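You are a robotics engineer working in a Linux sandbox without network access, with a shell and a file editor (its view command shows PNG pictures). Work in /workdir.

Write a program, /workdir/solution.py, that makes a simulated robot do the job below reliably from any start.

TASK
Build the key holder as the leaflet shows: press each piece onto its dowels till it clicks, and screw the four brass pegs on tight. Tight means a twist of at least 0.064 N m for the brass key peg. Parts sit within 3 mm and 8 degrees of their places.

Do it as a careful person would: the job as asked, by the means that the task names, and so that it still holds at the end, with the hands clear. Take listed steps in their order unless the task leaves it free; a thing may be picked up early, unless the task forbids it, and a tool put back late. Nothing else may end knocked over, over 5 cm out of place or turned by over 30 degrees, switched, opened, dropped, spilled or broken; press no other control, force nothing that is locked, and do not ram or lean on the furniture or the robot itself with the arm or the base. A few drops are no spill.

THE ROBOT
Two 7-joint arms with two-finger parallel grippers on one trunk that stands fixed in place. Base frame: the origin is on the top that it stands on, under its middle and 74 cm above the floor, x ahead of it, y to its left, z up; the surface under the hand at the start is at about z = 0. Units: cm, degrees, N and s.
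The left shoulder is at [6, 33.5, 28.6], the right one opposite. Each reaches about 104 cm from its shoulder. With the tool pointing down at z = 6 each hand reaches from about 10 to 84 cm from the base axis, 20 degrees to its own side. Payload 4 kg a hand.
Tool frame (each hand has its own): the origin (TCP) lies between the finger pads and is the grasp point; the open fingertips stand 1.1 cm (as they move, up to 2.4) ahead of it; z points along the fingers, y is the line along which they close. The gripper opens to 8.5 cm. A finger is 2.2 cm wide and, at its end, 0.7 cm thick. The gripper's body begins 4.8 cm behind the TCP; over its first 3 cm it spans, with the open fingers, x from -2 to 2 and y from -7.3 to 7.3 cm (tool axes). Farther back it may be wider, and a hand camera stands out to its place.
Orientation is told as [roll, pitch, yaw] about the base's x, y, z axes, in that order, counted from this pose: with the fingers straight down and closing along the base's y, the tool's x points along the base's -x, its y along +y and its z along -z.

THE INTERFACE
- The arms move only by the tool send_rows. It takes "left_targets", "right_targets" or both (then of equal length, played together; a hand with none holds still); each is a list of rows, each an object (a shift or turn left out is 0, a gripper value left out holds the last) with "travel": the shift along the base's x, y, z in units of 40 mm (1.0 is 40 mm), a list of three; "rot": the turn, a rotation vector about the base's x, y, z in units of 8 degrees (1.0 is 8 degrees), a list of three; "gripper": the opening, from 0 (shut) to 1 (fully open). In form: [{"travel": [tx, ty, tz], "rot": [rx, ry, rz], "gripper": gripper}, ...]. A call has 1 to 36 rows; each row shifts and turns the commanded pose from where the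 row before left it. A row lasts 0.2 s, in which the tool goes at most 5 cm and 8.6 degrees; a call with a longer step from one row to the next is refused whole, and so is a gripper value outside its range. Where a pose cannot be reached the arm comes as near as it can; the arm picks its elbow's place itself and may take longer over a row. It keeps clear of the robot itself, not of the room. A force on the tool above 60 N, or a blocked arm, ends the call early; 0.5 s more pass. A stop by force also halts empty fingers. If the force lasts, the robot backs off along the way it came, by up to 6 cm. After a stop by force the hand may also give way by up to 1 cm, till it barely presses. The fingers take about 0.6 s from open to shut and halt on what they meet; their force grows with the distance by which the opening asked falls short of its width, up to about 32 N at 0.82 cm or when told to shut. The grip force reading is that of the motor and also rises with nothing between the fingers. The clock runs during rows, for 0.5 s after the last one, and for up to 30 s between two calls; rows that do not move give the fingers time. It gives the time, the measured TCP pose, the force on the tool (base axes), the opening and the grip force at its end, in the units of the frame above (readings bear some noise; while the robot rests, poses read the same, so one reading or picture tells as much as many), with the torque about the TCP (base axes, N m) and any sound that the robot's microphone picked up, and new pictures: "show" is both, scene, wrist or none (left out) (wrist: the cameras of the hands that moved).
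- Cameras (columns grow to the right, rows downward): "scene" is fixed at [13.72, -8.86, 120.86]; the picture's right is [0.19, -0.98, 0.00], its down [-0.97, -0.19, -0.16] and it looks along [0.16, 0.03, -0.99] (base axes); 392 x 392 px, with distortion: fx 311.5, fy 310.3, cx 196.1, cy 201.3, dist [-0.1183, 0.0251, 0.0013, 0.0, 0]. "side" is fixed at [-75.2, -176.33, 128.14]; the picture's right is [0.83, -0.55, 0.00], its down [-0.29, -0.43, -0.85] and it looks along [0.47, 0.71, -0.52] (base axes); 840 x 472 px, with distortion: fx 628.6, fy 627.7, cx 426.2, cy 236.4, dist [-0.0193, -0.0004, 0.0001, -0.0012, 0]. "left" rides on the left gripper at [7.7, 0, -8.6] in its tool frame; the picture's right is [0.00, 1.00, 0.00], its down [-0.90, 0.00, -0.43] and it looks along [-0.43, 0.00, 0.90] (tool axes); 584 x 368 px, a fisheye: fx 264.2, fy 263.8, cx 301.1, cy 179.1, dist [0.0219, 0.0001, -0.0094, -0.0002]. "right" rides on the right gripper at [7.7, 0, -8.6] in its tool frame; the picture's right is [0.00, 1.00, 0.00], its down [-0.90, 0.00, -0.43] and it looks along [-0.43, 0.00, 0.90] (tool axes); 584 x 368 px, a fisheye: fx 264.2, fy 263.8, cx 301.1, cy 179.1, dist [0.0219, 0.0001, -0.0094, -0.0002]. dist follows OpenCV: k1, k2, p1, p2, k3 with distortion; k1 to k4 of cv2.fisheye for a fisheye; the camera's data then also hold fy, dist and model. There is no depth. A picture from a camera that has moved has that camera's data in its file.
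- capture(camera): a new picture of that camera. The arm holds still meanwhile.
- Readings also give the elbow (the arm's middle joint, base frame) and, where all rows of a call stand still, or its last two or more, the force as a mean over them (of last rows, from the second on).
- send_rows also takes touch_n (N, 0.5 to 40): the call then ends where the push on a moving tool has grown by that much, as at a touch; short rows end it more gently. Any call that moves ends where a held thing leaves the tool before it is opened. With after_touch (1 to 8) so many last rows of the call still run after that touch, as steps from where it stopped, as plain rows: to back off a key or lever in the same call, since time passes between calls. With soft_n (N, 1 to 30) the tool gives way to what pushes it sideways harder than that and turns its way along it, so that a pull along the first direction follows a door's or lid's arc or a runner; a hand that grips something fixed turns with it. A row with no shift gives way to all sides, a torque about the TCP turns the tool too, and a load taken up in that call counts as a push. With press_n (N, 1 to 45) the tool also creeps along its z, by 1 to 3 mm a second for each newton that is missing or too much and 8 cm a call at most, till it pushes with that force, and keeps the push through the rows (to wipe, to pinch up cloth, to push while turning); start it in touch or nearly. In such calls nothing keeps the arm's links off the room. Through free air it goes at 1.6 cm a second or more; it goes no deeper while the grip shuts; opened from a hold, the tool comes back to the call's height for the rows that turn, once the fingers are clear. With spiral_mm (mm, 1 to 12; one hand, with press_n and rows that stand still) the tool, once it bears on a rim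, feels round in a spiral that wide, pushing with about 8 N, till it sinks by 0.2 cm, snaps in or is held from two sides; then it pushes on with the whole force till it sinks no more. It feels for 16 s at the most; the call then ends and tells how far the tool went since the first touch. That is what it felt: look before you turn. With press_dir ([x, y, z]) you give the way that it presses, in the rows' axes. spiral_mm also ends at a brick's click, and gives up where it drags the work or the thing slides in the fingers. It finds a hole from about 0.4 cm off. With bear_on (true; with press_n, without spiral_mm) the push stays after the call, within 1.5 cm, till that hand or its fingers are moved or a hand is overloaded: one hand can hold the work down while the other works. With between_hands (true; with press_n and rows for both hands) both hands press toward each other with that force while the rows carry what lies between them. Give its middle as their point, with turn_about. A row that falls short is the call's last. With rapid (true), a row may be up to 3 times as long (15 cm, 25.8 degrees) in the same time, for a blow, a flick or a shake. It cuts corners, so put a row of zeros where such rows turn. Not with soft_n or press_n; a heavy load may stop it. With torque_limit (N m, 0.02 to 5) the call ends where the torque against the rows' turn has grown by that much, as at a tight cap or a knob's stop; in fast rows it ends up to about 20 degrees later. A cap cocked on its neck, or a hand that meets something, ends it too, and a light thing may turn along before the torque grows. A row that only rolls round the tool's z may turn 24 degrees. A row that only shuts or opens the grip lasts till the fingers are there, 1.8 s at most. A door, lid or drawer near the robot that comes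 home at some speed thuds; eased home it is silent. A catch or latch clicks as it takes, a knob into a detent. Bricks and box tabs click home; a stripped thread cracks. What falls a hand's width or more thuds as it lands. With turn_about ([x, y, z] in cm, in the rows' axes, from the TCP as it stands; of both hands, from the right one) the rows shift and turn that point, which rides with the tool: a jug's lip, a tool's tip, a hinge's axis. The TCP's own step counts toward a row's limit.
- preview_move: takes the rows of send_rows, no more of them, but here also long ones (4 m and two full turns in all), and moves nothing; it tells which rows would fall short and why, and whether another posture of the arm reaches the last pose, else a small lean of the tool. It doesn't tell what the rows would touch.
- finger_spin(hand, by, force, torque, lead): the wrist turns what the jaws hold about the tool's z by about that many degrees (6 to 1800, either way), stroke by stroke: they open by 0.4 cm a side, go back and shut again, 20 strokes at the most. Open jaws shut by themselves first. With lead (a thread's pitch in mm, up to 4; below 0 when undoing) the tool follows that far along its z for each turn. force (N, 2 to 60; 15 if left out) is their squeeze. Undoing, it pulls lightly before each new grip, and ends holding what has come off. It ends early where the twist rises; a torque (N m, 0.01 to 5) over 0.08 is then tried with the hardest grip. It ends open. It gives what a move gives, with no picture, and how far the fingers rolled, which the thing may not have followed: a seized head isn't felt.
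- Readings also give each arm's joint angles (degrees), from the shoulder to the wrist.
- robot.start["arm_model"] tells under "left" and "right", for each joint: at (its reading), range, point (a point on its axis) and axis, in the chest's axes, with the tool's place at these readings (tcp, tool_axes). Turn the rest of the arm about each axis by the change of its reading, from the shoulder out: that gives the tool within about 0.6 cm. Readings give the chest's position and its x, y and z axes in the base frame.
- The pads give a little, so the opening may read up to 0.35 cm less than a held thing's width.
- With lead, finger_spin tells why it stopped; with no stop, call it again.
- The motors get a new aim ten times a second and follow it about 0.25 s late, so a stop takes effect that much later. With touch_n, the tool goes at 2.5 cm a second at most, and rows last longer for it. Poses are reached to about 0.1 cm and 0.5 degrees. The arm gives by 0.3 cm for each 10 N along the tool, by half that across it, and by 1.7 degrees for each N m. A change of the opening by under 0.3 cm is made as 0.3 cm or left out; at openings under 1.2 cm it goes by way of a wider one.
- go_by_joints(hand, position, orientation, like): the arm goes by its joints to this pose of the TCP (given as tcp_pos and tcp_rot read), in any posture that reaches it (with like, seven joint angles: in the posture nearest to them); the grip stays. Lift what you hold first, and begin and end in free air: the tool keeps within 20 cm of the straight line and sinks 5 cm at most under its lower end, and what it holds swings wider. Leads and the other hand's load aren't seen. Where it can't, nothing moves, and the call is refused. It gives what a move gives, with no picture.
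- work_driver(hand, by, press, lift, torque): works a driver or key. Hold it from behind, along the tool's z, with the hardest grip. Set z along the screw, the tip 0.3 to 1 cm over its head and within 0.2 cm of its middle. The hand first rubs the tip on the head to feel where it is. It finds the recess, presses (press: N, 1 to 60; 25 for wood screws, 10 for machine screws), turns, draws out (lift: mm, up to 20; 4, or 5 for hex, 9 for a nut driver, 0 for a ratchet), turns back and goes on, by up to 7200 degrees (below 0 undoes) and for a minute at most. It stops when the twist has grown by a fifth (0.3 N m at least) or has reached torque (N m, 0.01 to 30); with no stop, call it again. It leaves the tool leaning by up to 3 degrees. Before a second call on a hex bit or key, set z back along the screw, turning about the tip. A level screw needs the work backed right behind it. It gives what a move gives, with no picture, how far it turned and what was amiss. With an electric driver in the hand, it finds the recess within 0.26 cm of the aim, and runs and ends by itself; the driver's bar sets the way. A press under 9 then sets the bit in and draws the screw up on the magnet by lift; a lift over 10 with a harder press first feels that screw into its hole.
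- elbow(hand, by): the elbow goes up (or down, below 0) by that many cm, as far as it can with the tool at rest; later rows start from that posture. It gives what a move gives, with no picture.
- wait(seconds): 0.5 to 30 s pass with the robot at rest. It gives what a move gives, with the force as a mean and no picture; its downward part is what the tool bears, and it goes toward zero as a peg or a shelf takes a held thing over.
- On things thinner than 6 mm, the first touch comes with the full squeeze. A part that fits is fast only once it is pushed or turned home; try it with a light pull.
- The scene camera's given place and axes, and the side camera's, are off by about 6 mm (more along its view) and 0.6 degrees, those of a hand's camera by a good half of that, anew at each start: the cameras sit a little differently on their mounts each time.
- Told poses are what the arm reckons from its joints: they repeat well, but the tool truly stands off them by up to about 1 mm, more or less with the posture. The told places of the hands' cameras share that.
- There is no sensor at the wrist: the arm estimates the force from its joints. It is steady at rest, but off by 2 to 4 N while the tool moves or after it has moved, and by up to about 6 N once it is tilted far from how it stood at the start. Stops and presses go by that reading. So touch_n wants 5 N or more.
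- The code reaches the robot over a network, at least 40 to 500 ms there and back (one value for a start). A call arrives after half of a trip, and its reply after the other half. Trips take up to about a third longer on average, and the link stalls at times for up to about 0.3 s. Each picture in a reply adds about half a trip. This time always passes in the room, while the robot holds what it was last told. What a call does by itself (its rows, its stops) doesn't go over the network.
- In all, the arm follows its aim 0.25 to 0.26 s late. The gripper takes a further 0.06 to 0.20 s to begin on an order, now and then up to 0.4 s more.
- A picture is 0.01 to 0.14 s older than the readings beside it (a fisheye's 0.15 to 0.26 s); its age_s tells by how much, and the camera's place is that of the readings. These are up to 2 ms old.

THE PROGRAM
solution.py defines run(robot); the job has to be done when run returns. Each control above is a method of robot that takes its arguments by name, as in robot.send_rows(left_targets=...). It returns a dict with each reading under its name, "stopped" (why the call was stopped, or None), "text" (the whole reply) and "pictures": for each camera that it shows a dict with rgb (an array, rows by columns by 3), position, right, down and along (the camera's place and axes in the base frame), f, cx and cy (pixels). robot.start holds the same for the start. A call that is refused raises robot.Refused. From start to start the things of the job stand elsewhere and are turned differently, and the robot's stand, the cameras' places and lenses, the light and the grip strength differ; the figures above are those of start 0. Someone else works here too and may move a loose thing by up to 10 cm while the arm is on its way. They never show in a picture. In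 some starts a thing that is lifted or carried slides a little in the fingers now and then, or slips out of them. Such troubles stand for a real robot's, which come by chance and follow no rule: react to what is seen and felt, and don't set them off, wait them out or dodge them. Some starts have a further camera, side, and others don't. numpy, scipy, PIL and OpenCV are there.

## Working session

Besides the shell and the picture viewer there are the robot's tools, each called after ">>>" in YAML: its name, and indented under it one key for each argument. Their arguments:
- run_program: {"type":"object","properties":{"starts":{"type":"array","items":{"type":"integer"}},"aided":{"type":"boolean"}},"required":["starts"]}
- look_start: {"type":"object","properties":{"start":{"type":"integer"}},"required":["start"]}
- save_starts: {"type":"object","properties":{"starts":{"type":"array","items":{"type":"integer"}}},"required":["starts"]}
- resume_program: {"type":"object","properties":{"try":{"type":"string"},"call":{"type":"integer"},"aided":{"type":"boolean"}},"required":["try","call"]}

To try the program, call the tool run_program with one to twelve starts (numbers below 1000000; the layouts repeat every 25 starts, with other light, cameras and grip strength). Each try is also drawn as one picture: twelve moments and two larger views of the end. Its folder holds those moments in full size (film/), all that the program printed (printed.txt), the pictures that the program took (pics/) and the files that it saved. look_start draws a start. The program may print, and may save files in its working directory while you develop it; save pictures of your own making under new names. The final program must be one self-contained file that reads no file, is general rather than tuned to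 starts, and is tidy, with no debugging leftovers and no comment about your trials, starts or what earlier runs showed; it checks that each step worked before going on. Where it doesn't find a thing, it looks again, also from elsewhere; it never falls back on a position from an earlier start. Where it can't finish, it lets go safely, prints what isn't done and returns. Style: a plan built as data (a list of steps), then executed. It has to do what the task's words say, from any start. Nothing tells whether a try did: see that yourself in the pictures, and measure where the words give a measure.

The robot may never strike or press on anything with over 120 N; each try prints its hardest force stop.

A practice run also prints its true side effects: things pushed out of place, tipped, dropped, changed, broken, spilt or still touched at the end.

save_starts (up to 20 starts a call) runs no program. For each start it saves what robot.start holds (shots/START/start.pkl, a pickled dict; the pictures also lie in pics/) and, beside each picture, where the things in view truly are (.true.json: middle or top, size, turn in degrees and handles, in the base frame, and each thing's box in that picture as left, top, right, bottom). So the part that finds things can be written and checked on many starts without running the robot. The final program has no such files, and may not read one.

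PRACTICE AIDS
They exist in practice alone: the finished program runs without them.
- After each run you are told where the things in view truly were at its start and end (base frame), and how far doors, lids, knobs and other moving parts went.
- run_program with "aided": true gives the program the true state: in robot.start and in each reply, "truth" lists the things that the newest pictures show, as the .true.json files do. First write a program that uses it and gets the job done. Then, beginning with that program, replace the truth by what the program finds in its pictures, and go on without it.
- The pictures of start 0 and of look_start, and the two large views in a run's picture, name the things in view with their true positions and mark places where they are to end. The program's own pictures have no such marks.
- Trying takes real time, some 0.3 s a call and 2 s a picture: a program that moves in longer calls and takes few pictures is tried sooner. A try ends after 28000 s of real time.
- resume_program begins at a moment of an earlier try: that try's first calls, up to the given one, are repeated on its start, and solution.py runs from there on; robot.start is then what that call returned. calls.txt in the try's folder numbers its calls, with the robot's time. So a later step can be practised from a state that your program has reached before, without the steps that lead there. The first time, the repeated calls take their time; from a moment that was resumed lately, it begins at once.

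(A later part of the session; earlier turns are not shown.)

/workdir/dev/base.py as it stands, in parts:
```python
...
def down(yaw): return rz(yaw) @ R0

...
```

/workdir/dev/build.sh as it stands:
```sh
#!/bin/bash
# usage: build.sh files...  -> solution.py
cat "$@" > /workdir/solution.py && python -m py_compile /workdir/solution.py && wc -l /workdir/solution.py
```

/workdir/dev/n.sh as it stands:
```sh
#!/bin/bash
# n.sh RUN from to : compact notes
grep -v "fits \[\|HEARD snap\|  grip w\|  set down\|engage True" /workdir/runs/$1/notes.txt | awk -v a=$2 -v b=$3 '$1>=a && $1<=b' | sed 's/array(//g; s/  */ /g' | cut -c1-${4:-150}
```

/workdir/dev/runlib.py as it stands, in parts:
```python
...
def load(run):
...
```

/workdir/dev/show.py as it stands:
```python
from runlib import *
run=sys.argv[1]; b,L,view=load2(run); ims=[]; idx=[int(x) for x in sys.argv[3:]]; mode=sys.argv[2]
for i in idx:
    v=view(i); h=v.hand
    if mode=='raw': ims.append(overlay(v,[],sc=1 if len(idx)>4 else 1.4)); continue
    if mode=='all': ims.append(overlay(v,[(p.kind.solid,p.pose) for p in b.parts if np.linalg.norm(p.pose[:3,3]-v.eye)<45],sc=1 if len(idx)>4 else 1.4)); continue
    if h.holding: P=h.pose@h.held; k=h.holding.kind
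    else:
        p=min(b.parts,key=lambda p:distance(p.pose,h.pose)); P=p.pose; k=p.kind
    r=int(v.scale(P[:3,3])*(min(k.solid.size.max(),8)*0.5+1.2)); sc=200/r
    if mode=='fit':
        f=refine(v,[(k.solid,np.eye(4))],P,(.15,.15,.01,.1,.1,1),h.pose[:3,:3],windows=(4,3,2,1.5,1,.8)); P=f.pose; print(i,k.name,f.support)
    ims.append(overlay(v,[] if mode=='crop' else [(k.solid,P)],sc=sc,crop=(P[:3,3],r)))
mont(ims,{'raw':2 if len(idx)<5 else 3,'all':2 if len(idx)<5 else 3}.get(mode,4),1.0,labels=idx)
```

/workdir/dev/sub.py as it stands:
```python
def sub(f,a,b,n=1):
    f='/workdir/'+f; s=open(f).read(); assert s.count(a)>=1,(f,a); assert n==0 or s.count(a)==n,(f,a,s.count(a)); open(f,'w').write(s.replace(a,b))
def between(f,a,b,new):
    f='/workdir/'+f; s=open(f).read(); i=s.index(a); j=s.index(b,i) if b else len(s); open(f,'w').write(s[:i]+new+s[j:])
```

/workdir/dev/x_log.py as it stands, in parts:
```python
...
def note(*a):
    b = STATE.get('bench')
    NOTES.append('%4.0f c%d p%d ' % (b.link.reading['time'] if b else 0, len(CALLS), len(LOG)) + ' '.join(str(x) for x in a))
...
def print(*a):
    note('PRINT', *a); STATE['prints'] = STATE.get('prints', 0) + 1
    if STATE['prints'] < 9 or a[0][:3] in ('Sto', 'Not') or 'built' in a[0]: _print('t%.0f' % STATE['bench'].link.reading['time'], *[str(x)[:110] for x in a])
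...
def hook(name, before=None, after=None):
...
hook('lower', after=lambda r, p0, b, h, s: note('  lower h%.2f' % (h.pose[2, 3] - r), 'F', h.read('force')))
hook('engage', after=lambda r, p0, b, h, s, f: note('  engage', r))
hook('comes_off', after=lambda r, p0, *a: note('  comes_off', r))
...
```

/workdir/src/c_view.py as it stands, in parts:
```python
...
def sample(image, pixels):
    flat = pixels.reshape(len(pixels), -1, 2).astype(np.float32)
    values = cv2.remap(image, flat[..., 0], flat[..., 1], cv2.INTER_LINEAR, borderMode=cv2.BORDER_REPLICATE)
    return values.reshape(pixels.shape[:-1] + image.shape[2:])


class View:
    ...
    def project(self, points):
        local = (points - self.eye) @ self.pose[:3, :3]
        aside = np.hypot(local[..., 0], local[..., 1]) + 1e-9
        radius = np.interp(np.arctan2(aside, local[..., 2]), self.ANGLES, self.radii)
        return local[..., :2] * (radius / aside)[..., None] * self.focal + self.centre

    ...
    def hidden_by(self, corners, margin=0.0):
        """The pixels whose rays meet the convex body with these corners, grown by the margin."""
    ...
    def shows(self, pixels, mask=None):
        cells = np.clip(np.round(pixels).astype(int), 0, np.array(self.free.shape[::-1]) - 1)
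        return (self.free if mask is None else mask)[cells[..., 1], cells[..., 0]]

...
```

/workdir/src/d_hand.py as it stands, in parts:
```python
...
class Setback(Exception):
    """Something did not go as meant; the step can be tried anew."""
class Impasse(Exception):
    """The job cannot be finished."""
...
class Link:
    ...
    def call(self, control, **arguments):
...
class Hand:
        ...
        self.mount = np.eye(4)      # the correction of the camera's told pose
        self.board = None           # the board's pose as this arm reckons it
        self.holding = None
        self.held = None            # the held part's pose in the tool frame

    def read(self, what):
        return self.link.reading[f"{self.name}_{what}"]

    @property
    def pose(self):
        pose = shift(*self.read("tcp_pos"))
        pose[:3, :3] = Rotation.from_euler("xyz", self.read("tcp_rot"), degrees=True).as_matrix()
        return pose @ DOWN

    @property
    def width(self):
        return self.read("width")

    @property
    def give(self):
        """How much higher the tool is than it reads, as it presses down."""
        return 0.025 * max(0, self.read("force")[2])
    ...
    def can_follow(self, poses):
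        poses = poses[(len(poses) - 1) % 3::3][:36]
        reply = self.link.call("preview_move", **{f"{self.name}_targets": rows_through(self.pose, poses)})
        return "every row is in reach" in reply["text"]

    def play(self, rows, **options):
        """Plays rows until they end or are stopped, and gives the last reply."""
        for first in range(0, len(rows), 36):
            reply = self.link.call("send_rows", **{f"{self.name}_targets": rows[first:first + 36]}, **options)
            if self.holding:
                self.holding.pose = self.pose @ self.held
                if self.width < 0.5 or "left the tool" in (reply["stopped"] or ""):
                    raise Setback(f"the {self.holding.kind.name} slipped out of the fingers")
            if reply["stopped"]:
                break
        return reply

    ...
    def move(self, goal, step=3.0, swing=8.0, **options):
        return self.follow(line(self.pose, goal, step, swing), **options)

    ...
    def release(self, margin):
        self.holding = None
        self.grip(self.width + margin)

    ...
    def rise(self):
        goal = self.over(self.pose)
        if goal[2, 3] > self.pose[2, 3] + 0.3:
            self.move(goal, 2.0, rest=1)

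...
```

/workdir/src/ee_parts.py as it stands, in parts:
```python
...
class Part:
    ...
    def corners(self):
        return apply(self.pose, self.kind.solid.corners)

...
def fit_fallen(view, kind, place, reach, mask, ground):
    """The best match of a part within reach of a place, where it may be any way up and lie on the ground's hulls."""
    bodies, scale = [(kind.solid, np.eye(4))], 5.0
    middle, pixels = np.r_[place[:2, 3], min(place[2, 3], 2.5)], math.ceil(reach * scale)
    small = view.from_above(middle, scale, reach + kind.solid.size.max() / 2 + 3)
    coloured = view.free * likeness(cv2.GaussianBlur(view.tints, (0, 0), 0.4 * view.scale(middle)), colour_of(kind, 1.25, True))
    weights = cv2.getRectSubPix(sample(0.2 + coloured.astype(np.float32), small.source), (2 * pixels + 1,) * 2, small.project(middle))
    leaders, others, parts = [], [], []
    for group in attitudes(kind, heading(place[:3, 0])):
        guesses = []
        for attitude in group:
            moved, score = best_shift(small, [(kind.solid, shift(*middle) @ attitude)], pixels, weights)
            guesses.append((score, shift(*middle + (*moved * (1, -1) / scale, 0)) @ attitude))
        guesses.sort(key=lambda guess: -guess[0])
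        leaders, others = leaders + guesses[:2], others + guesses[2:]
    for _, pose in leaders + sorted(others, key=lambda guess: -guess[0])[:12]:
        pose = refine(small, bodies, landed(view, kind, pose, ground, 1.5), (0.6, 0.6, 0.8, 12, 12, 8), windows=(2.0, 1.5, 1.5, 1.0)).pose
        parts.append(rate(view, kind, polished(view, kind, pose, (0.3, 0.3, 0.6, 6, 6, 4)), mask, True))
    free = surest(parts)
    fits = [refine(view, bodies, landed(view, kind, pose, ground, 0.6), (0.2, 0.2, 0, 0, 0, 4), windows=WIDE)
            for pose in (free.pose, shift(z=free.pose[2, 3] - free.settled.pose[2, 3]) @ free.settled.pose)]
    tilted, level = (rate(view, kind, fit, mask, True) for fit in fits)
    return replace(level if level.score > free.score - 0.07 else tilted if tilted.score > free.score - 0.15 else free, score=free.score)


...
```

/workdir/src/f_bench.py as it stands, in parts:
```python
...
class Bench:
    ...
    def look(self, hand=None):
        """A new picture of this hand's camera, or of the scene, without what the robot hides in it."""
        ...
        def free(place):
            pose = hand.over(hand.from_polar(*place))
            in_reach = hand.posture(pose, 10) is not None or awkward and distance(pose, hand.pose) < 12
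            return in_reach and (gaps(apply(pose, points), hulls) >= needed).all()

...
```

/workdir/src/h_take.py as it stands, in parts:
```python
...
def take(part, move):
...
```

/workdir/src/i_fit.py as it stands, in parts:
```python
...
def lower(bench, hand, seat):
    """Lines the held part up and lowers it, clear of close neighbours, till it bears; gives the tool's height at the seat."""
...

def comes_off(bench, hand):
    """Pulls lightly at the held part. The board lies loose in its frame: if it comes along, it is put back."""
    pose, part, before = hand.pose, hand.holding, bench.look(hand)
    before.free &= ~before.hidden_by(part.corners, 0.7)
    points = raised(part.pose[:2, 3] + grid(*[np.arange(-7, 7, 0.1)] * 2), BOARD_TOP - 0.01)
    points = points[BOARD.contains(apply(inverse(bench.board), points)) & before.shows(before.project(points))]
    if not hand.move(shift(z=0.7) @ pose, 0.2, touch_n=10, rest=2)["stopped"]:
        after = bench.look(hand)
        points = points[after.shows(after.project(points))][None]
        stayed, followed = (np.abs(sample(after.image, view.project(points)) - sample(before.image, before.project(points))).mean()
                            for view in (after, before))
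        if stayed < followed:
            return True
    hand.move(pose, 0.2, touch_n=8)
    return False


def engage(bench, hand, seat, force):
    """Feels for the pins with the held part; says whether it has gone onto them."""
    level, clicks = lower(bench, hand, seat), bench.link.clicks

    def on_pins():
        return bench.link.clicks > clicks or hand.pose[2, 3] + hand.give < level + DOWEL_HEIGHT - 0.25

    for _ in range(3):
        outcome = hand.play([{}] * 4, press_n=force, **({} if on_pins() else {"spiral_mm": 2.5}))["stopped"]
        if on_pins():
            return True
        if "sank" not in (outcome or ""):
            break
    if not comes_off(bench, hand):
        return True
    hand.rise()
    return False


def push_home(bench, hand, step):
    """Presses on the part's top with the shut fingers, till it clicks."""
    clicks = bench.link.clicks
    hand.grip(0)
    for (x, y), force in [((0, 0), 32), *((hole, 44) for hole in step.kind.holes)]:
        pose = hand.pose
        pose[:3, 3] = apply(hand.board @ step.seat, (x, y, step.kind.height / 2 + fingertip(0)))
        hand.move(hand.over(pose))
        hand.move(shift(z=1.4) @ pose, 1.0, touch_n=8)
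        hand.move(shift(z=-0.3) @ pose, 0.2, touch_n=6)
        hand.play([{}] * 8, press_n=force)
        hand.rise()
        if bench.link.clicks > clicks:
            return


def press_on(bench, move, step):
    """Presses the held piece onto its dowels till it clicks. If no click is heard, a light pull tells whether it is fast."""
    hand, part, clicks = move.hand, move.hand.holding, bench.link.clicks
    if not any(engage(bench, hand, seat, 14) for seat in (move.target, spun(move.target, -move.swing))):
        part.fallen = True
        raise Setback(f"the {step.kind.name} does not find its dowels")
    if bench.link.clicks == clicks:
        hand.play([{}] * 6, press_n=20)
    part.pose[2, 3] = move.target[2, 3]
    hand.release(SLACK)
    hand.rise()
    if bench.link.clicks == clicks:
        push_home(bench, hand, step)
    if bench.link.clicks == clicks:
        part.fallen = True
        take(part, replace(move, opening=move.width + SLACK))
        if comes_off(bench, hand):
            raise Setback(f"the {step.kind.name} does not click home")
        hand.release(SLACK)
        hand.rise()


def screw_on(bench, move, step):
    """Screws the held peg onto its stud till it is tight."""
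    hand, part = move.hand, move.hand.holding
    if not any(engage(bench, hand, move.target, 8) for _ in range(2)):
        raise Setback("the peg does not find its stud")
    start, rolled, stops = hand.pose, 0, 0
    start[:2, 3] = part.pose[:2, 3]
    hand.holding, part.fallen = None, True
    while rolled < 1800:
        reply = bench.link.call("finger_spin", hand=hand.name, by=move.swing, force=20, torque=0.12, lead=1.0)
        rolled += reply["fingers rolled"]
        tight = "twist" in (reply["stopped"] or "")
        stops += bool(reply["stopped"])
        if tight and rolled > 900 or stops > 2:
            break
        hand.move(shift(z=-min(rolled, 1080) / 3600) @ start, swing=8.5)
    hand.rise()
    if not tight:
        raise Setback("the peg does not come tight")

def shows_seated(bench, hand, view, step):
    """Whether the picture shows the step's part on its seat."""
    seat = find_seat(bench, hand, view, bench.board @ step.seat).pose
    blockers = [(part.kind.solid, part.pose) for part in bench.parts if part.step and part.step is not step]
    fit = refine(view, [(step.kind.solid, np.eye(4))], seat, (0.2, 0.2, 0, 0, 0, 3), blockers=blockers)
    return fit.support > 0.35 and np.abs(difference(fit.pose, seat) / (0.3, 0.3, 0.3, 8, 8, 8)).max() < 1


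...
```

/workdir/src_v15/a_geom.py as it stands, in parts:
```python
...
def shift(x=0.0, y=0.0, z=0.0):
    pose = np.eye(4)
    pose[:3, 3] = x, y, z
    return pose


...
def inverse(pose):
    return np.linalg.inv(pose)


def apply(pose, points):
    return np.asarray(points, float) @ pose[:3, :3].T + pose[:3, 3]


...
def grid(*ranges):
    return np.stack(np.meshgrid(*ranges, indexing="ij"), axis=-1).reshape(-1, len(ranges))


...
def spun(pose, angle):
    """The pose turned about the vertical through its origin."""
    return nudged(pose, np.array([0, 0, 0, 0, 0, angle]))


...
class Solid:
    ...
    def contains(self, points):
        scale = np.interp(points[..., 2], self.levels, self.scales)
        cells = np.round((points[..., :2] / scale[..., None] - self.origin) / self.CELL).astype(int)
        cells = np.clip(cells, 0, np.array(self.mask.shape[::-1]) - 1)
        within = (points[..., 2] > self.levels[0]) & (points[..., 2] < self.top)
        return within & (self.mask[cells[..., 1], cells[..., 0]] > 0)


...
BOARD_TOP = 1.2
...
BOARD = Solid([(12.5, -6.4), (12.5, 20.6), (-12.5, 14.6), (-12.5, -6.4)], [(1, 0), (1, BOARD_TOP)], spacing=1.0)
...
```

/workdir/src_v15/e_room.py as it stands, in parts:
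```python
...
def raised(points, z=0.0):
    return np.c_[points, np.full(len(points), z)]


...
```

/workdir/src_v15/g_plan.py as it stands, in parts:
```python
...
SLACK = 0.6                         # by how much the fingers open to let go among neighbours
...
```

```bash
cd /workdir && cp -r src src_v16 && cat > dev/e1.py <<'E'
import sys; sys.path.insert(0,'/workdir/dev')
from sub import *
sub('src/d_hand.py','''    @property
    def give(self):
        """How much higher the tool is than it reads, as it presses down."""
        return 0.025 * max(0, self.read("force")[2])

''','')
between('src/i_fit.py','def comes_off(','def push_home(','''def comes_off(bench, hand):
    """Pulls lightly at the held part. The board lies loose in its frame: if it comes along, it is put back."""
    pose, part, clicks, before = hand.pose, hand.holding, bench.link.clicks, bench.look(hand)
    before.free &= ~before.hidden_by(part.corners, 0.7)
    points = raised(part.pose[:2, 3] + grid(*[np.arange(-7, 7, 0.1)] * 2), BOARD_TOP - 0.01)
    points = points[BOARD.contains(apply(inverse(bench.board), points)) & before.shows(before.project(points))]
    stopped = hand.move(shift(z=0.7) @ pose, 0.2, touch_n=10, rest=2)["stopped"]
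    if not stopped and bench.link.clicks == clicks and hand.pose[2, 3] > pose[2, 3] + 0.45:
        after = bench.look(hand)
        points = points[after.shows(after.project(points))][None]
        stayed, followed = (np.abs(sample(after.image, view.project(points)) - sample(before.image, before.project(points))).mean()
                            for view in (after, before))
        if stayed < followed:
            return True
    hand.move(shift(z=-0.7) @ hand.pose, 0.15, touch_n=6)
    return False


def engage(bench, hand, seat, force, height):
    """Feels for the pins with the held part; says whether it has gone onto them, to this height over its seat or lower."""
    level, clicks = lower(bench, hand, seat), bench.link.clicks

    def on_pins():
        return bench.link.clicks > clicks or hand.pose[2, 3] < level + height

    for _ in range(3):
        outcome = hand.play([{}] * 4, press_n=force, **({} if on_pins() else {"spiral_mm": 2.5}))["stopped"]
        if on_pins():
            return True
        if "sank" not in (outcome or ""):
            break
    if not comes_off(bench, hand):
        return True
    hand.rise()
    return False


def stays_on(bench, move, part):
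    """Takes hold of a part on its seat again, and says whether it is fast."""
    part.fallen = True
    take(part, replace(move, opening=move.width + SLACK))
    return not comes_off(bench, move.hand)


''')
between('src/i_fit.py','def press_on(','def shows_seated(','''def press_on(bench, move, step):
    """Presses the held piece onto its dowels till it clicks. If no click is heard, a light pull tells whether it is fast."""
    hand, part, clicks = move.hand, move.hand.holding, bench.link.clicks
    if not any(engage(bench, hand, seat, 14, 0.3) for seat in (move.target, spun(move.target, -move.swing))):
        part.fallen = True
        raise Setback(f"the {step.kind.name} does not find its dowels")
    if bench.link.clicks == clicks:
        hand.play([{}] * 6, press_n=20)
    part.pose[2, 3] = move.target[2, 3]
    hand.release(SLACK)
    hand.rise()
    if bench.link.clicks == clicks:
        push_home(bench, hand, step)
    if bench.link.clicks == clicks:
        if not stays_on(bench, move, part):
            raise Setback(f"the {step.kind.name} does not click home")
        hand.release(SLACK)
        hand.rise()


def tighten(bench, hand, swing):
    """Turns the held peg stroke by stroke and lets it go; says whether it has come tight."""
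    start, rolled, stops = hand.pose, 0, 0
    start[:2, 3] = hand.holding.pose[:2, 3]
    hand.holding.fallen, hand.holding = True, None
    while rolled < 1800:
        reply = bench.link.call("finger_spin", hand=hand.name, by=swing, force=20, torque=0.12, lead=1.0)
        rolled += reply["fingers rolled"]
        tight = "twist" in (reply["stopped"] or "")
        stops += bool(reply["stopped"])
        if tight and rolled > 900 or stops > 2:
            break
        hand.move(shift(z=-min(rolled, 1080) / 3600) @ start, swing=8.5)
    hand.rise()
    return tight


def screw_on(bench, move, step):
    """Screws the held peg onto its stud till it is tight."""
    hand, part = move.hand, move.hand.holding
    if not any(engage(bench, hand, move.target, 8, 0.5) for _ in range(2)):
        raise Setback("the peg does not find its stud")
    for _ in range(3):
        if tighten(bench, hand, move.swing):
            return
        if not stays_on(bench, move, part):
            raise Setback("the peg does not take its thread")
    hand.release(SLACK)
    raise Impasse("a peg does not come tight")


''')
sub('dev/x_log.py',"hook('engage', after=lambda r, p0, b, h, s, f: note('  engage', r))","hook('engage', after=lambda r, p0, *a: note('  engage', r))")
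E
python3 dev/e1.py && sed -n 1,400p src/f_bench.py
```

```text
# ---------------------------------------------------------------------------------------------
# The bench: what stands on it, and the ways of the hands between these things
# ---------------------------------------------------------------------------------------------

MAST = [drum(4.9, 0, 7), box((-8.5, 6.8), (-2.6, 2.6), (7, 11.5)), drum(2.6, 7, 45, -2)]


class Bench:
    def __init__(self, robot):
        self.link = Link(robot)
        self.hands = [Hand(self.link, "left"), Hand(self.link, "right")]
        self.board = None
        self.table = None           # its lower and upper corner in the board's frame
        self.furniture = {name: Hull(corners) for name, corners in enumerate(MAST)}
        self.walls = []
        self.parts = []
        self.lost = {}              # for each kind, the part that went missing last
        self.doubted = []           # sightings that a closer look did not bear out
        self.shunned = []           # the hands and poses of moves that went wrong

    def other(self, hand):
        return self.hands[hand is self.hands[0]]

    def look(self, hand=None):
        """A new picture of this hand's camera, or of the scene, without what the robot hides in it."""
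        camera = hand.name if hand else "scene"
        view = View(self.link.call("capture", camera=camera)["pictures"][camera], hand.mount if hand else np.eye(4))
        for each in self.hands:
            for corners in each.body()[:2 if each is hand else None]:
                view.free &= ~view.hidden_by(corners, 0.3 if hand else 1.5)
        for corners in gripper_pieces(hand.width) if hand else ():
            view.free &= ~view.hidden_by(apply(hand.pose, corners), 0.07)
        return view

    def bare_top(self, view, reach=52):
        """The mask of the table top within reach of the camera, without the furniture and the fitted parts."""
        points = view.on_level(view.pixels, 0)
        flat = apply(inverse(self.board), points)[..., :2]
        within = ((flat > self.table[0] + 1) & (flat < self.table[1] - 1)).all(axis=2)
        mask = view.free & within & (np.linalg.norm(points - view.eye, axis=2) < reach)
        for body in [*self.furniture.values(), *(part for part in self.parts if part.step)]:
            mask &= ~view.hidden_by(body.corners, 0.2)
        return mask

    def lose(self, part):
        self.parts.remove(part)
        self.lost[part.kind] = part

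    def blank(self, view, kind):
        """Takes the known things that could pass for a part of this kind out of the picture."""
        bodies = [part.corners for part in self.parts if part.kind is kind or kind in FAINT]
        for corners in bodies + [apply(self.board, corners) for corners in BATTENS if kind in FAINT]:
            view.free &= ~view.hidden_by(corners, 0.25 * (kind in FAINT))

    def loose(self, kind):
        return [part for part in self.parts if part.kind is kind and not part.step]

    def landmarks(self):
        """The board, the fitted parts and the bare pins, in the board's frame."""
        fitted = [part for part in self.parts if part.step]
        pins = [pin for step in PLAN if not any(part.step is step for part in fitted) for pin in step.pins]
        return [(BOARD, np.eye(4)), *pins, *((part.kind.solid, part.step.seat) for part in fitted)]

    @cached_property
    def pins(self):
        return [Hull(apply(self.board @ pose, pin.corners)) for step in PLAN for pin, pose in step.pins]

    def ground(self):
        """What a fallen part may lie on."""
        return [*self.furniture.values(), *self.pins, *(Hull(part.corners) for part in self.parts)]

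    def obstacles(self, hand, but=None, parked=False):
        """What this hand has to keep clear of; parked takes the other arm as out of the way."""
        other = self.other(hand)
        arm = other.body()
        bodies = [hand.body()[0], *([arm[0], limb(8.5, other.shoulder, other.shoulder + 15 * UP)] if parked else arm)]
        bodies += [part.corners for part in self.parts if part not in (but, hand.holding)]
        return [*self.furniture.values(), *self.walls, *map(Hull, bodies)]

    def strain(self, hand, pose):
        """How awkward a pose is for the arm, or infinite if it is out of reach."""
        posture = hand.posture(pose)
        bearing, _, _, twist, *lean = hand.polar(pose)
        if posture is None or abs(twist - 180) > 168:
            return math.inf
        elbow, rolls = posture
        wrist = apply(pose, (0, 0, -hand.WRIST))
        span = math.dist(wrist, hand.shoulder)
        strain = ((rolls / (65, 80, 105)) ** 4).sum() + ((twist - 180) / 125) ** 4
        strain += np.linalg.norm(lean) / 15 + max(0, 28 - span, 1.5 * (span - 68))
        strain += max(0, -hand.side * bearing - 60) / 8 + max(0, 32 - math.dist(wrist, self.other(hand).shoulder)) / 3
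        if self.table is not None:
            places = apply(inverse(self.board), [elbow, wrist, *apply(pose, [(6, 0, -10), (0, 0, -6)])])[:, :2]
            beyond = np.maximum(self.table[0] - places, places - self.table[1]).max(axis=1)
            strain += max(0, (beyond + (9, 5, 4, 6)).max()) / 2
        return strain

    def route(self, hand, goal, width):
        """A free way to the goal: up, round the shoulder by way of as few stops as need be, and down."""
        points, hulls = hand.shape(width), self.obstacles(hand)
        at_start, at_goal = (gaps(apply(pose, points), hulls) for pose in (hand.pose, goal))
        needed = np.minimum(1.0, np.minimum(at_start, np.maximum(at_goal, 0.2)) - 0.1)
        awkward = hand.posture(hand.pose, 10) is None

        def free(place):
            pose = hand.over(hand.from_polar(*place))
            in_reach = hand.posture(pose, 10) is not None or awkward and distance(pose, hand.pose) < 12
            return in_reach and (gaps(apply(pose, points), hulls) >= needed).all()

        ends = np.array([hand.present_polar(), hand.polar(goal)])
        if (at_goal >= needed).all():
            for places in islice(hand.ways(ends, free), 3):
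                poses = [hand.pose, *(hand.over(hand.from_polar(*place)) for place in places), goal]
                way = [pose for a, b in zip(poses, poses[1:]) for pose in line(a, b, 4.5, 8.4)]
                if hand.can_follow(way):
                    return way
        return None

    def make_way(self, hand, points):
        """Takes an arm away from these points, if it is near them."""
        def nearness(pose):
            return (np.maximum(0, 30 - cdist(hand.spine(pose), points).min(axis=1)) ** 2).mean()

        now = nearness(hand.pose)
        if now > 5:
            poses = [hand.from_polar(hand.side * bearing, radius, 15, twist)
                     for bearing, radius, twist in grid(range(-45, 76, 15), (30, 45, 60), (180, 260))]
            poses = [pose for pose in self.easiest(hand, poses) if nearness(pose) < now - 4]
            for pose in sorted(poses, key=lambda pose: nearness(pose) + 2 * self.strain(hand, pose) + distance(pose, hand.pose) / 15)[:4]:
                with suppress(NoWay):
                    return self.travel(hand, pose)

    def go(self, hand, goal, opening=None):
        """Takes a hand to the goal, after the other one has made way."""
        if not self.other(hand).holding:
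            places = np.linspace(hand.present_polar(), hand.polar(goal), 8)
            self.make_way(self.other(hand), np.concatenate([hand.spine(hand.from_polar(*place)) for place in places]))
        self.travel(hand, goal, opening)

    def travel(self, hand, goal, opening=None):
        way = self.route(hand, goal, opening or hand.width)
        if way is None:
            raise NoWay(f"the {hand.name} hand finds no free way")
        stopped = hand.follow(way, opening, rest=2)["stopped"]
        if stopped or np.linalg.norm(difference(goal, hand.pose)[:3]) > 1:
            raise Setback(f"the {hand.name} hand did not get there: {stopped or 'it fell short'}")

    def easiest(self, hand, poses, room=1.5):
        """Those of the poses that the open hand can take, the easiest first."""
        hulls, points = self.obstacles(hand, parked=True), hand_shape(hand.OPEN)
        rated = sorted((self.strain(hand, pose), index) for index, pose in enumerate(poses))
        return (poses[index] for strain, index in rated
                if strain < math.inf and clearance(apply(poses[index], points), hulls) >= room)

    def look_from(self, hand, poses):
        """A picture from the easiest of these poses that the hand can get to."""
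        for pose in islice(self.easiest(hand, poses), 4):
            try:
                self.go(hand, pose, hand.OPEN)
                return self.look(hand)
            except Setback as setback:
                print(f"Looking from elsewhere: {setback}.")
        return None

    def above(self, hand, point, z, twists):
        bearing, radius = hand.polar(shift(*point) @ DOWN)[:2]
        return [hand.from_polar(bearing, np.clip(radius, 17 + 0.85 * z, 62), z, twist) for twist in twists]


def get_bearings(bench):
    """Finds the board, the table and the leaflet, and corrects the places of the hands' cameras."""
    views = []
    for bearing in (None, 0, 25):
        for hand in bench.hands if bearing is not None else ():
            start = hand.present_polar()
            near = (start[0], 35, 19, start[3], 0, 0)
            places = np.r_[hand.arc(start, near), hand.arc(near, (hand.side * bearing, *near[1:]))]
            hand.follow([hand.from_polar(*place) for place in places], hand.OPEN, rest=2)
        views += [bench.look(), *map(bench.look, bench.hands)]
        bench.board, clarity = find_board(views)
        if clarity > 0.6:
            break
    if clarity < 0.45:
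        raise Impasse("the board is not to be seen")
    note_surroundings(bench, views)
    for hand in bench.hands:
        views += calibrate(bench, hand)
    bench.board = nudged(bench.board, difference(bench.hands[0].board, bench.board) / 2)
    note_surroundings(bench, views)
    bench.furniture.update({("board", index): Hull(apply(bench.board, corners)) for index, corners in enumerate([BOARD.corners, *BATTENS])})


def note_surroundings(bench, views):
    """Takes note of the table top and the leaflet. There may be walls beside and behind the table."""
    (left, front), (right, back) = bench.table = find_table(views, bench.board)
    depth = (front - 80, back + 40)
    sides = [((left - 40, left - 4), depth), ((right + 4, right + 40), depth), ((left, right), (back + 4, back + 40))]
    bench.walls = [Hull(apply(bench.board, box(xs, ys, (0, 100)))) for xs, ys in sides]
    pose, clarity = find_leaflet(views, bench.board)
    if clarity > 0.25:
        width, length = LEAFLET_SIZE
        top = apply(turn(x=LEAFLET_LEAN), (0, length + 1, 0))
        section = [(-1, 0), (top[1] - 1, top[2]), (top[1] + 1, top[2]), (LEAFLET_DEPTH, 0)]
        bench.furniture["leaflet"] = Hull(apply(pose, [(x, y, z) for x in (-width / 2 - 1, width / 2 + 1) for y, z in section]))


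def fit_board(bench, view, z):
    """The board's pose in a picture whose camera may be off by this height."""
    rough = find_board([view], shift(z=z) @ bench.board)[0]
    outline = refine(view, [(BOARD, np.eye(4))], rough, (0.5, 0.5, 0.3, 0.3, 0.3, 1), windows=(5, 4, 3, 2, 1.5))
    return refine(view, bench.landmarks(), outline.pose, (0.3, 0.3, 0.3, 1, 1, 1))


def calibrate(bench, hand):
    """Finds how the hand's camera truly sits, and the board's exact pose, from three sides."""
    sights = []
    for twists, z in (((90, 70, 110), 15), ((180, 160, 200), 15), ((270, 290, 250), 15), ((135, 120), 20), ((225, 240), 20)):
        view = bench.look_from(hand, bench.above(hand, apply(bench.board, (0, 6, 0)), z, twists))
        if view:
            fit = max((fit_board(bench, view, z) for z in np.linspace(-1.8, 1.8, 5)), key=lambda fit: fit.support)
            if fit.support > 0.6:
                sights.append((view, fit))
        if len(sights) == 3:
            break
    else:
        raise Impasse(f"the {hand.name} camera does not make out the board")

    def unpack(values):
        return nudged(np.eye(4), values[:6]), nudged(bench.board, np.r_[values[6:8], 0, 0, 0, values[8]])

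    def misses(values):
        mount, board = unpack(values)
        return np.concatenate([values[:6] / 0.5, *(
            np.linalg.solve(np.linalg.cholesky(fit.spread + 0.03 ** 2 * np.eye(6)),
                            difference(view.told @ mount @ inverse(view.pose) @ fit.pose, board)) for view, fit in sights)])

    hand.mount, hand.board = unpack(least_squares(misses, np.zeros(9)).x)
    bench.board = hand.board
    for view, _ in sights:
        view.pose = view.told @ hand.mount
    return [view for view, _ in sights]


def sweep(bench, around=None):
    """Pictures of the table top, one after the other, till all of it has been seen."""
    cells = apply(bench.board, raised(grid(*(np.arange(low + 4, high - 3, 4.0) for low, high in zip(*bench.table))), 1.0))
    hulls = [*bench.furniture.values(), *(Hull(hand.body()[0]) for hand in bench.hands)]
    cells = cells[[clearance(cell[None], hulls) > 0.5 for cell in cells]]
    worth = np.ones(len(cells)) if around is None else 1 / (0.05 + (np.linalg.norm(cells - around, axis=1) / 25) ** 2)
    stations = []
    for hand in bench.hands:
        poses = [hand.from_polar(hand.side * bearing, radius, min(24, radius - 14), twist)
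                 for bearing, radius, twist in grid(range(-90, 91, 15), (30, 38, 48, 58), (90, 180, 270))]
        for pose in bench.easiest(hand, poses, 2.0):
            x, y, z = (apply(inverse(pose), cells) - CAMERA).T
            if bench.strain(hand, pose) < 2:
                stations.append((hand, pose, (x > -0.55 * z) & (x < 0.17 * z) & (np.abs(y) < 0.85 * z)))
    last = None
    while stations:
        gains = [worth[shown].sum() * (1.5 if hand is last else 1) for hand, _, shown in stations]
        last, pose, shown = stations.pop(int(np.argmax(gains)))
        if np.count_nonzero(worth[shown]) < 4:
            return
        view = bench.look_from(last, [pose])
        if view:
            worth[view.shows(view.project(cells), bench.bare_top(view, 47))] = 0
            yield view


def survey(bench):
    """Finds the parts, and takes note of whatever else stands on the table."""
    views = [(view, bench.bare_top(view)) for view in sweep(bench)]
    kinds = list(dict.fromkeys(step.kind for step in PLAN if step.kind not in FAINT))
    bench.parts = choose([part for view, mask in views for kind in kinds for part in detect(view, kind, mask)])
    for view, _ in views:
        bench.blank(view, MORTAR)
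    bench.parts = choose([part for view, mask in views for kind in FAINT for part in detect(view, kind, mask)], bench.parts)
    for view, mask in views:
        for part in bench.parts:
            mask &= ~view.hidden_by(part.corners, 0.7)
        for patch in patches(mask & (np.linalg.norm(view.tints[..., 1:], axis=2) > 0.5)):
            (x, y), sides, _ = cv2.minAreaRect(view.on_level(patch, 4)[:, :2].astype(np.float32))
            if min(sides) > 4.5:
                bench.furniture[round(x / 8), round(y / 8)] = Hull(drum(5.5, 0, 10, x, y))


def finds(bench, kind):
    """Lists of what may be a missing part: first where it was lost, then all over the table, at last any way up."""
    lost, views = bench.lost.get(kind), []
    point = lost.pose[:3, 3] * (1, 1, 0) if lost else None
    hands = sorted(bench.hands, key=lambda hand: distance(hand.pose, lost.pose)) if lost else ()
    close = (bench.look_from(hand, bench.above(hand, point, 16, range(60, 301, 30))) for hand in hands)
    for view in filter(None, chain(close, sweep(bench, point))):
        bench.blank(view, kind)
        mask = bench.bare_top(view)
        views.append((view, mask))
        found = detect(view, kind, mask)
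        if lost and lost.fallen and len(views) < 5 and view.shows(view.project(point)):
            found.append(fit_fallen(view, kind, lost.place, 9, mask, bench.ground()))
        yield found
    cells = apply(bench.board, raised(grid(*(np.arange(low + 8, high, 15.0) for low, high in zip(*bench.table))), 1.5))
    for cell in sorted(cells, key=lambda cell: math.dist(cell, bench.board[:3, 3] if point is None else point)):
        view, mask = min(views, key=lambda entry: math.dist(entry[0].eye, cell) + 100 * (not entry[0].shows(entry[0].project(cell))))
        if math.dist(view.eye, cell) < 50:
            yield [fit_fallen(view, kind, shift(*cell) @ turn(z=heading(lost.pose[:3, 0]) if lost else 0), 9, mask, bench.ground())]


def search(bench, kind):
    """Looks for a missing part till one is found."""
    known = len(bench.parts)
    for _ in range(2):
        for found in finds(bench, kind):
            for part in found:
                part.score *= 0.8 ** sum(kind is other.kind and distance(part.pose, other.pose) < 2 for other in bench.doubted)
                part.fallen |= kind in bench.lost and bench.lost[kind].fallen
            bench.parts = choose([part for part in found if part.score > SURE], bench.parts)
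            if len(bench.parts) > known:
                return
        bench.doubted.clear()
    raise Impasse(f"the {kind.name} is not to be seen")
```

```bash
cd /workdir && dev/build.sh src/[a-y]*.py dev/x_log.py; dev/n.sh 018_start5 1815 1960 170; echo; dev/n.sh 018_start5 660 760 170; cat dev/t65.py | head -40
```

```text
2246 /workdir/solution.py
1826 c771 p91 sight cheese ('0.78', [-0.2 , 0.19, -0. ]), '')
1826 c771 p91 take cheese fit left at [52.81 -2.46 0.9 ] r59 t169 l0 w2.60 -> [36.75 30.83 2.1 ] t184 c-1.2
1847 c779 p92 PRINT Trying again, as the cheese does not sit in the fingers as it was taken.
1866 c789 p93 holes False
1866 c789 p93 sight cheese ('0.90', [-0.04, 0.19, -0.61]), 'FALLEN tilt 4')
1866 c789 p93 take cheese set down left at [41.44 44.21 0.29] r37 t171 l4 w2.60 -> [41.47 44.02 0.9 ] t172 c-1.6
1897 c801 p94 holes False
1897 c801 p94 sight cheese ('0.88', [-0.07, 0.06, -0.69]), 'FALLEN tilt 6')
1897 c801 p94 take cheese set down left at [41.4 44.08 0.21] r37 t172 l6 w2.60 -> [41.47 44.02 0.9 ] t172 c-0.6
1926 c813 p95 holes False
1926 c813 p95 sight cheese ('0.80', [ 0.34, 0.18, -0. ]), '')
1926 c813 p95 take cheese fit left at [41.81 44.2 0.9 ] r38 t173 l0 w2.60 -> [36.75 30.83 2.1 ] t184 c1.8
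1946 c823 p96 line_up held [-0.1 -0.05 0. 0. 0. 0. ] miss [-0.23 0.19 2.86 0.04 0.51 0.07]
1958 c832 p96 lower h0.56 F [0.8, -0.3, 0.2]

 666 c247 p34 screwed None 1048.0 ['the twist at the wrist rose to']
 666 c248 p35 seated True 0.80/1.00 [-0.01 -0.02 -0. 0. -0. -0.1 ]
 678 c251 p36 sight brass peg ('0.75', [-0.1 , -0.01, -0. ]), '')
 678 c251 p36 take brass peg set down right at [ 34.4 -28.12 0.95] r28 t197 l0 w2.00 -> [ 41.35 -24.98 0.95] t169 c-1.7
 698 c259 p36 PRINT Trying again, as something is in the way of the brass peg.
 714 c268 p37 sight brass peg ('0.77', [-1.52, 0.42, -0.11]), 'FALLEN tilt 88')
 714 c268 p37 take brass peg set down right at [ 39.83 -24.56 0.95] r34 t204 l12 w2.00 -> [ 41.35 -24.98 0.95] t233 c-0.2
 729 c273 p37 PRINT Trying again, as the brass peg slipped out of the fingers.
 736 c276 p38 sight brass peg ('0.80', [-0.35, 0.29, 0. ]), '')
 736 c276 p38 take brass peg set down right at [ 55.58 -15.94 0.95] r52 t270 l20 w2.00 -> [ 56.34 -31.01 1.7 ] t257 c6.9
# replay close looks through examine() and compare with the truth
from runlib import *
import re
def one(run):
    b,L,view=load2(run); out=[]; scores=[]
    notes=open(f'../runs/{run}/notes.txt').read()
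    for i,l in enumerate(L):
        if l[0]!='sight' or not l[2].get('truth'): continue
        m=re.search(r' p%d +sight ([a-z ]+?) (\(|None|True)(.*)'%(i+1),notes)
        if not m: continue
        k=KIND[m.group(1)]; v=view(i); h=v.hand
        if not b.loose(k): continue
        p=min(b.loose(k),key=lambda p:distance(p.pose,h.pose)); p.fallen='holes' in ''.join(re.findall(r' p%d .*'%(i+1),notes)) or 'FALLEN' in m.group(3)
        b.lose(p); b.blank(v,k); s=examine(b,v,p)
        T=[t for t in l[2]['truth'] if t['name'].split()[-1]==k.name.split()[-1]]
        t=min(T,key=lambda t:math.dist(t['centre'],s.pose[:3,3]),default=None)
        e=math.dist(t['centre'],s.pose[:3,3]) if t else 99; tilt=angle_between(s.pose[:3,2],UP)
        bad=e>0.6 or abs(tilt-t.get('tilt',tilt))>10 and k not in BARS and k is not PEG
        if not bad: scores.append(s.score)
        if bad or s.score<0.6: out.append('%s %d %s s%.2f e%.1f tilt %.0f/%s fallen %s->%s %s'%(run,i,k.name,s.score,e,tilt,t and t.get('tilt'),p.fallen,s.fallen,'BAD' if bad else ''))
    return out,scores
if __name__=='__main__':
    from multiprocessing import Pool
    cv2.setNumThreads(1); S=[]
    with Pool(2) as p:
        for o,s in p.imap(one,sys.argv[1:]): print('\n'.join(o),flush=True); S+=s
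    print(len(S),np.percentile(S,[1,5,25,50]))
```

```bash
cd /workdir && cat > dev/e2.py <<'E'
import sys; sys.path.insert(0,'/workdir/dev')
from sub import *
sub('src/ee_parts.py','''    return replace(level if level.score > free.score - 0.07 else tilted if tilted.score > free.score - 0.15 else free, score=free.score)''',
'''    best = free if free.corners[:, 2].min() > -0.2 else tilted
    return replace(level if level.score > best.score - 0.07 else tilted if tilted.score > best.score - 0.15 else best, score=free.score)''')
E
python3 dev/e2.py; dev/build.sh src/[a-y]*.py dev/x_log.py; cat > dev/c.py <<'E'
import pickle,sys,numpy as np
C=pickle.load(open(f'/workdir/runs/{sys.argv[1]}/calls.pkl','rb'))
for i in range(int(sys.argv[2])-1,int(sys.argv[3])):
    tag,ctl,a,r=C[i]
    h='left' if 'left_targets' in a or a.get('hand')=='left' else 'right'
    if ctl in('capture','preview_move'): print(i+1,tag,ctl); continue
    print(i+1,tag,ctl,h[0],{k:(len(v) if isinstance(v,list) else v) for k,v in a.items() if k!='hand'},r['time'],r[h+'_tcp_pos'],r[h+'_tcp_rot'],'F',r[h+'_force'],'w',r[h+'_width'],(r['stopped'] or '')[:int(sys.argv[4]) if len(sys.argv)>4 else 70],r.get('heard') or '')
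E
python3 dev/c.py 018_start5 252 267 120 | sed 's/_targets//; s/send_rows//' | cut -c1-280
```

```text
2247 /workdir/solution.py
252 take  r {'right': 4} 685.5 [33.61, -28.09, 8.72] [0.0, 0.0, 173.3] F [1.3, 2.3, 0.0] w 4.2  
253 take  r {'right': 7, 'touch_n': 8} 688.6 [33.46, -28.08, 2.62] [0.0, 0.0, 173.3] F [0.9, 1.6, 0.4] w 4.2  
254 take  r {'right': 2} 689.8 [33.66, -27.98, 2.78] [0.0, 0.0, 173.3] F [0.8, 1.3, -0.6] w 4.2  
255 take  r {'right': 2} 690.9 [33.54, -28.03, 2.65] [0.0, 0.0, 173.3] F [1.5, 1.6, -0.8] w 4.2  
256 take  r {'right': 2} 692.4 [33.56, -28.02, 2.64] [0.0, 0.0, 173.3] F [1.5, 1.7, -0.9] w 2.0  
257 set_down preview_move
258 set_down  r {'right': 9} 695.1 [40.59, -25.34, 8.94] [0.3, 0.1, -156.6] F [0.8, 2.5, -1.2] w 1.96  
259 set_down  r {'right': 6, 'touch_n': 8} 697.6 [40.51, -25.35, 5.35] [0.2, 0.0, -156.7] F [-0.2, 1.9, 0.6] w 1.96 stopped in row 5 (right hand): the force on the tool changed by as much as was asked; the commanded pose now lies on the 
260   r {'right': 3} 698.9 [40.54, -25.38, 8.96] [-0.2, -0.2, -156.7] F [1.2, 2.0, -1.6] w 1.96  
261 set_down preview_move
262 set_down  r {'right': 7} 701.5 [40.44, -25.0, 8.91] [0.1, 2.0, -179.7] F [0.7, 1.9, -2.0] w 1.96  
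263 set_down  r {'right': 6, 'touch_n': 8} 704.0 [40.35, -24.94, 5.29] [0.1, 1.9, -179.6] F [-0.1, 1.5, 1.8] w 1.96 stopped in row 5 (right hand): the force on the tool changed by as much as was asked; the commanded pose now lies on the 
264 set_down  r {'right': 2} 705.3 [40.43, -24.9, 5.32] [0.1, 1.9, 179.9] F [0.6, 0.9, 0.4] w 3.52  
265 set_down  r {'right': 3} 706.6 [40.44, -24.99, 8.78] [0.1, 1.9, 179.8] F [2.3, 1.8, -0.1] w 3.52  
266  preview_move
267   r {'right': 6} 713.7 [40.93, -24.92, 8.87] [-0.3, -11.7, -179.8] F [0.0, 1.6, -0.9] w 4.24  
```

```bash
cd /workdir/dev && export OMP_NUM_THREADS=1 OPENBLAS_NUM_THREADS=1; timeout 550 python3 t65.py 018_start5 018_start9 018_start11 018_start8
```

```text
122 [0.657 0.676 0.743 0.786]
```

```bash
cd /workdir/dev && python3 show.py 018_start5 raw 35 36 >/dev/null; ls -la ../pics/m.png
```

```text
-rw-r--r-- 1 agent agent 948030 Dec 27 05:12 ../pics/m.png
```

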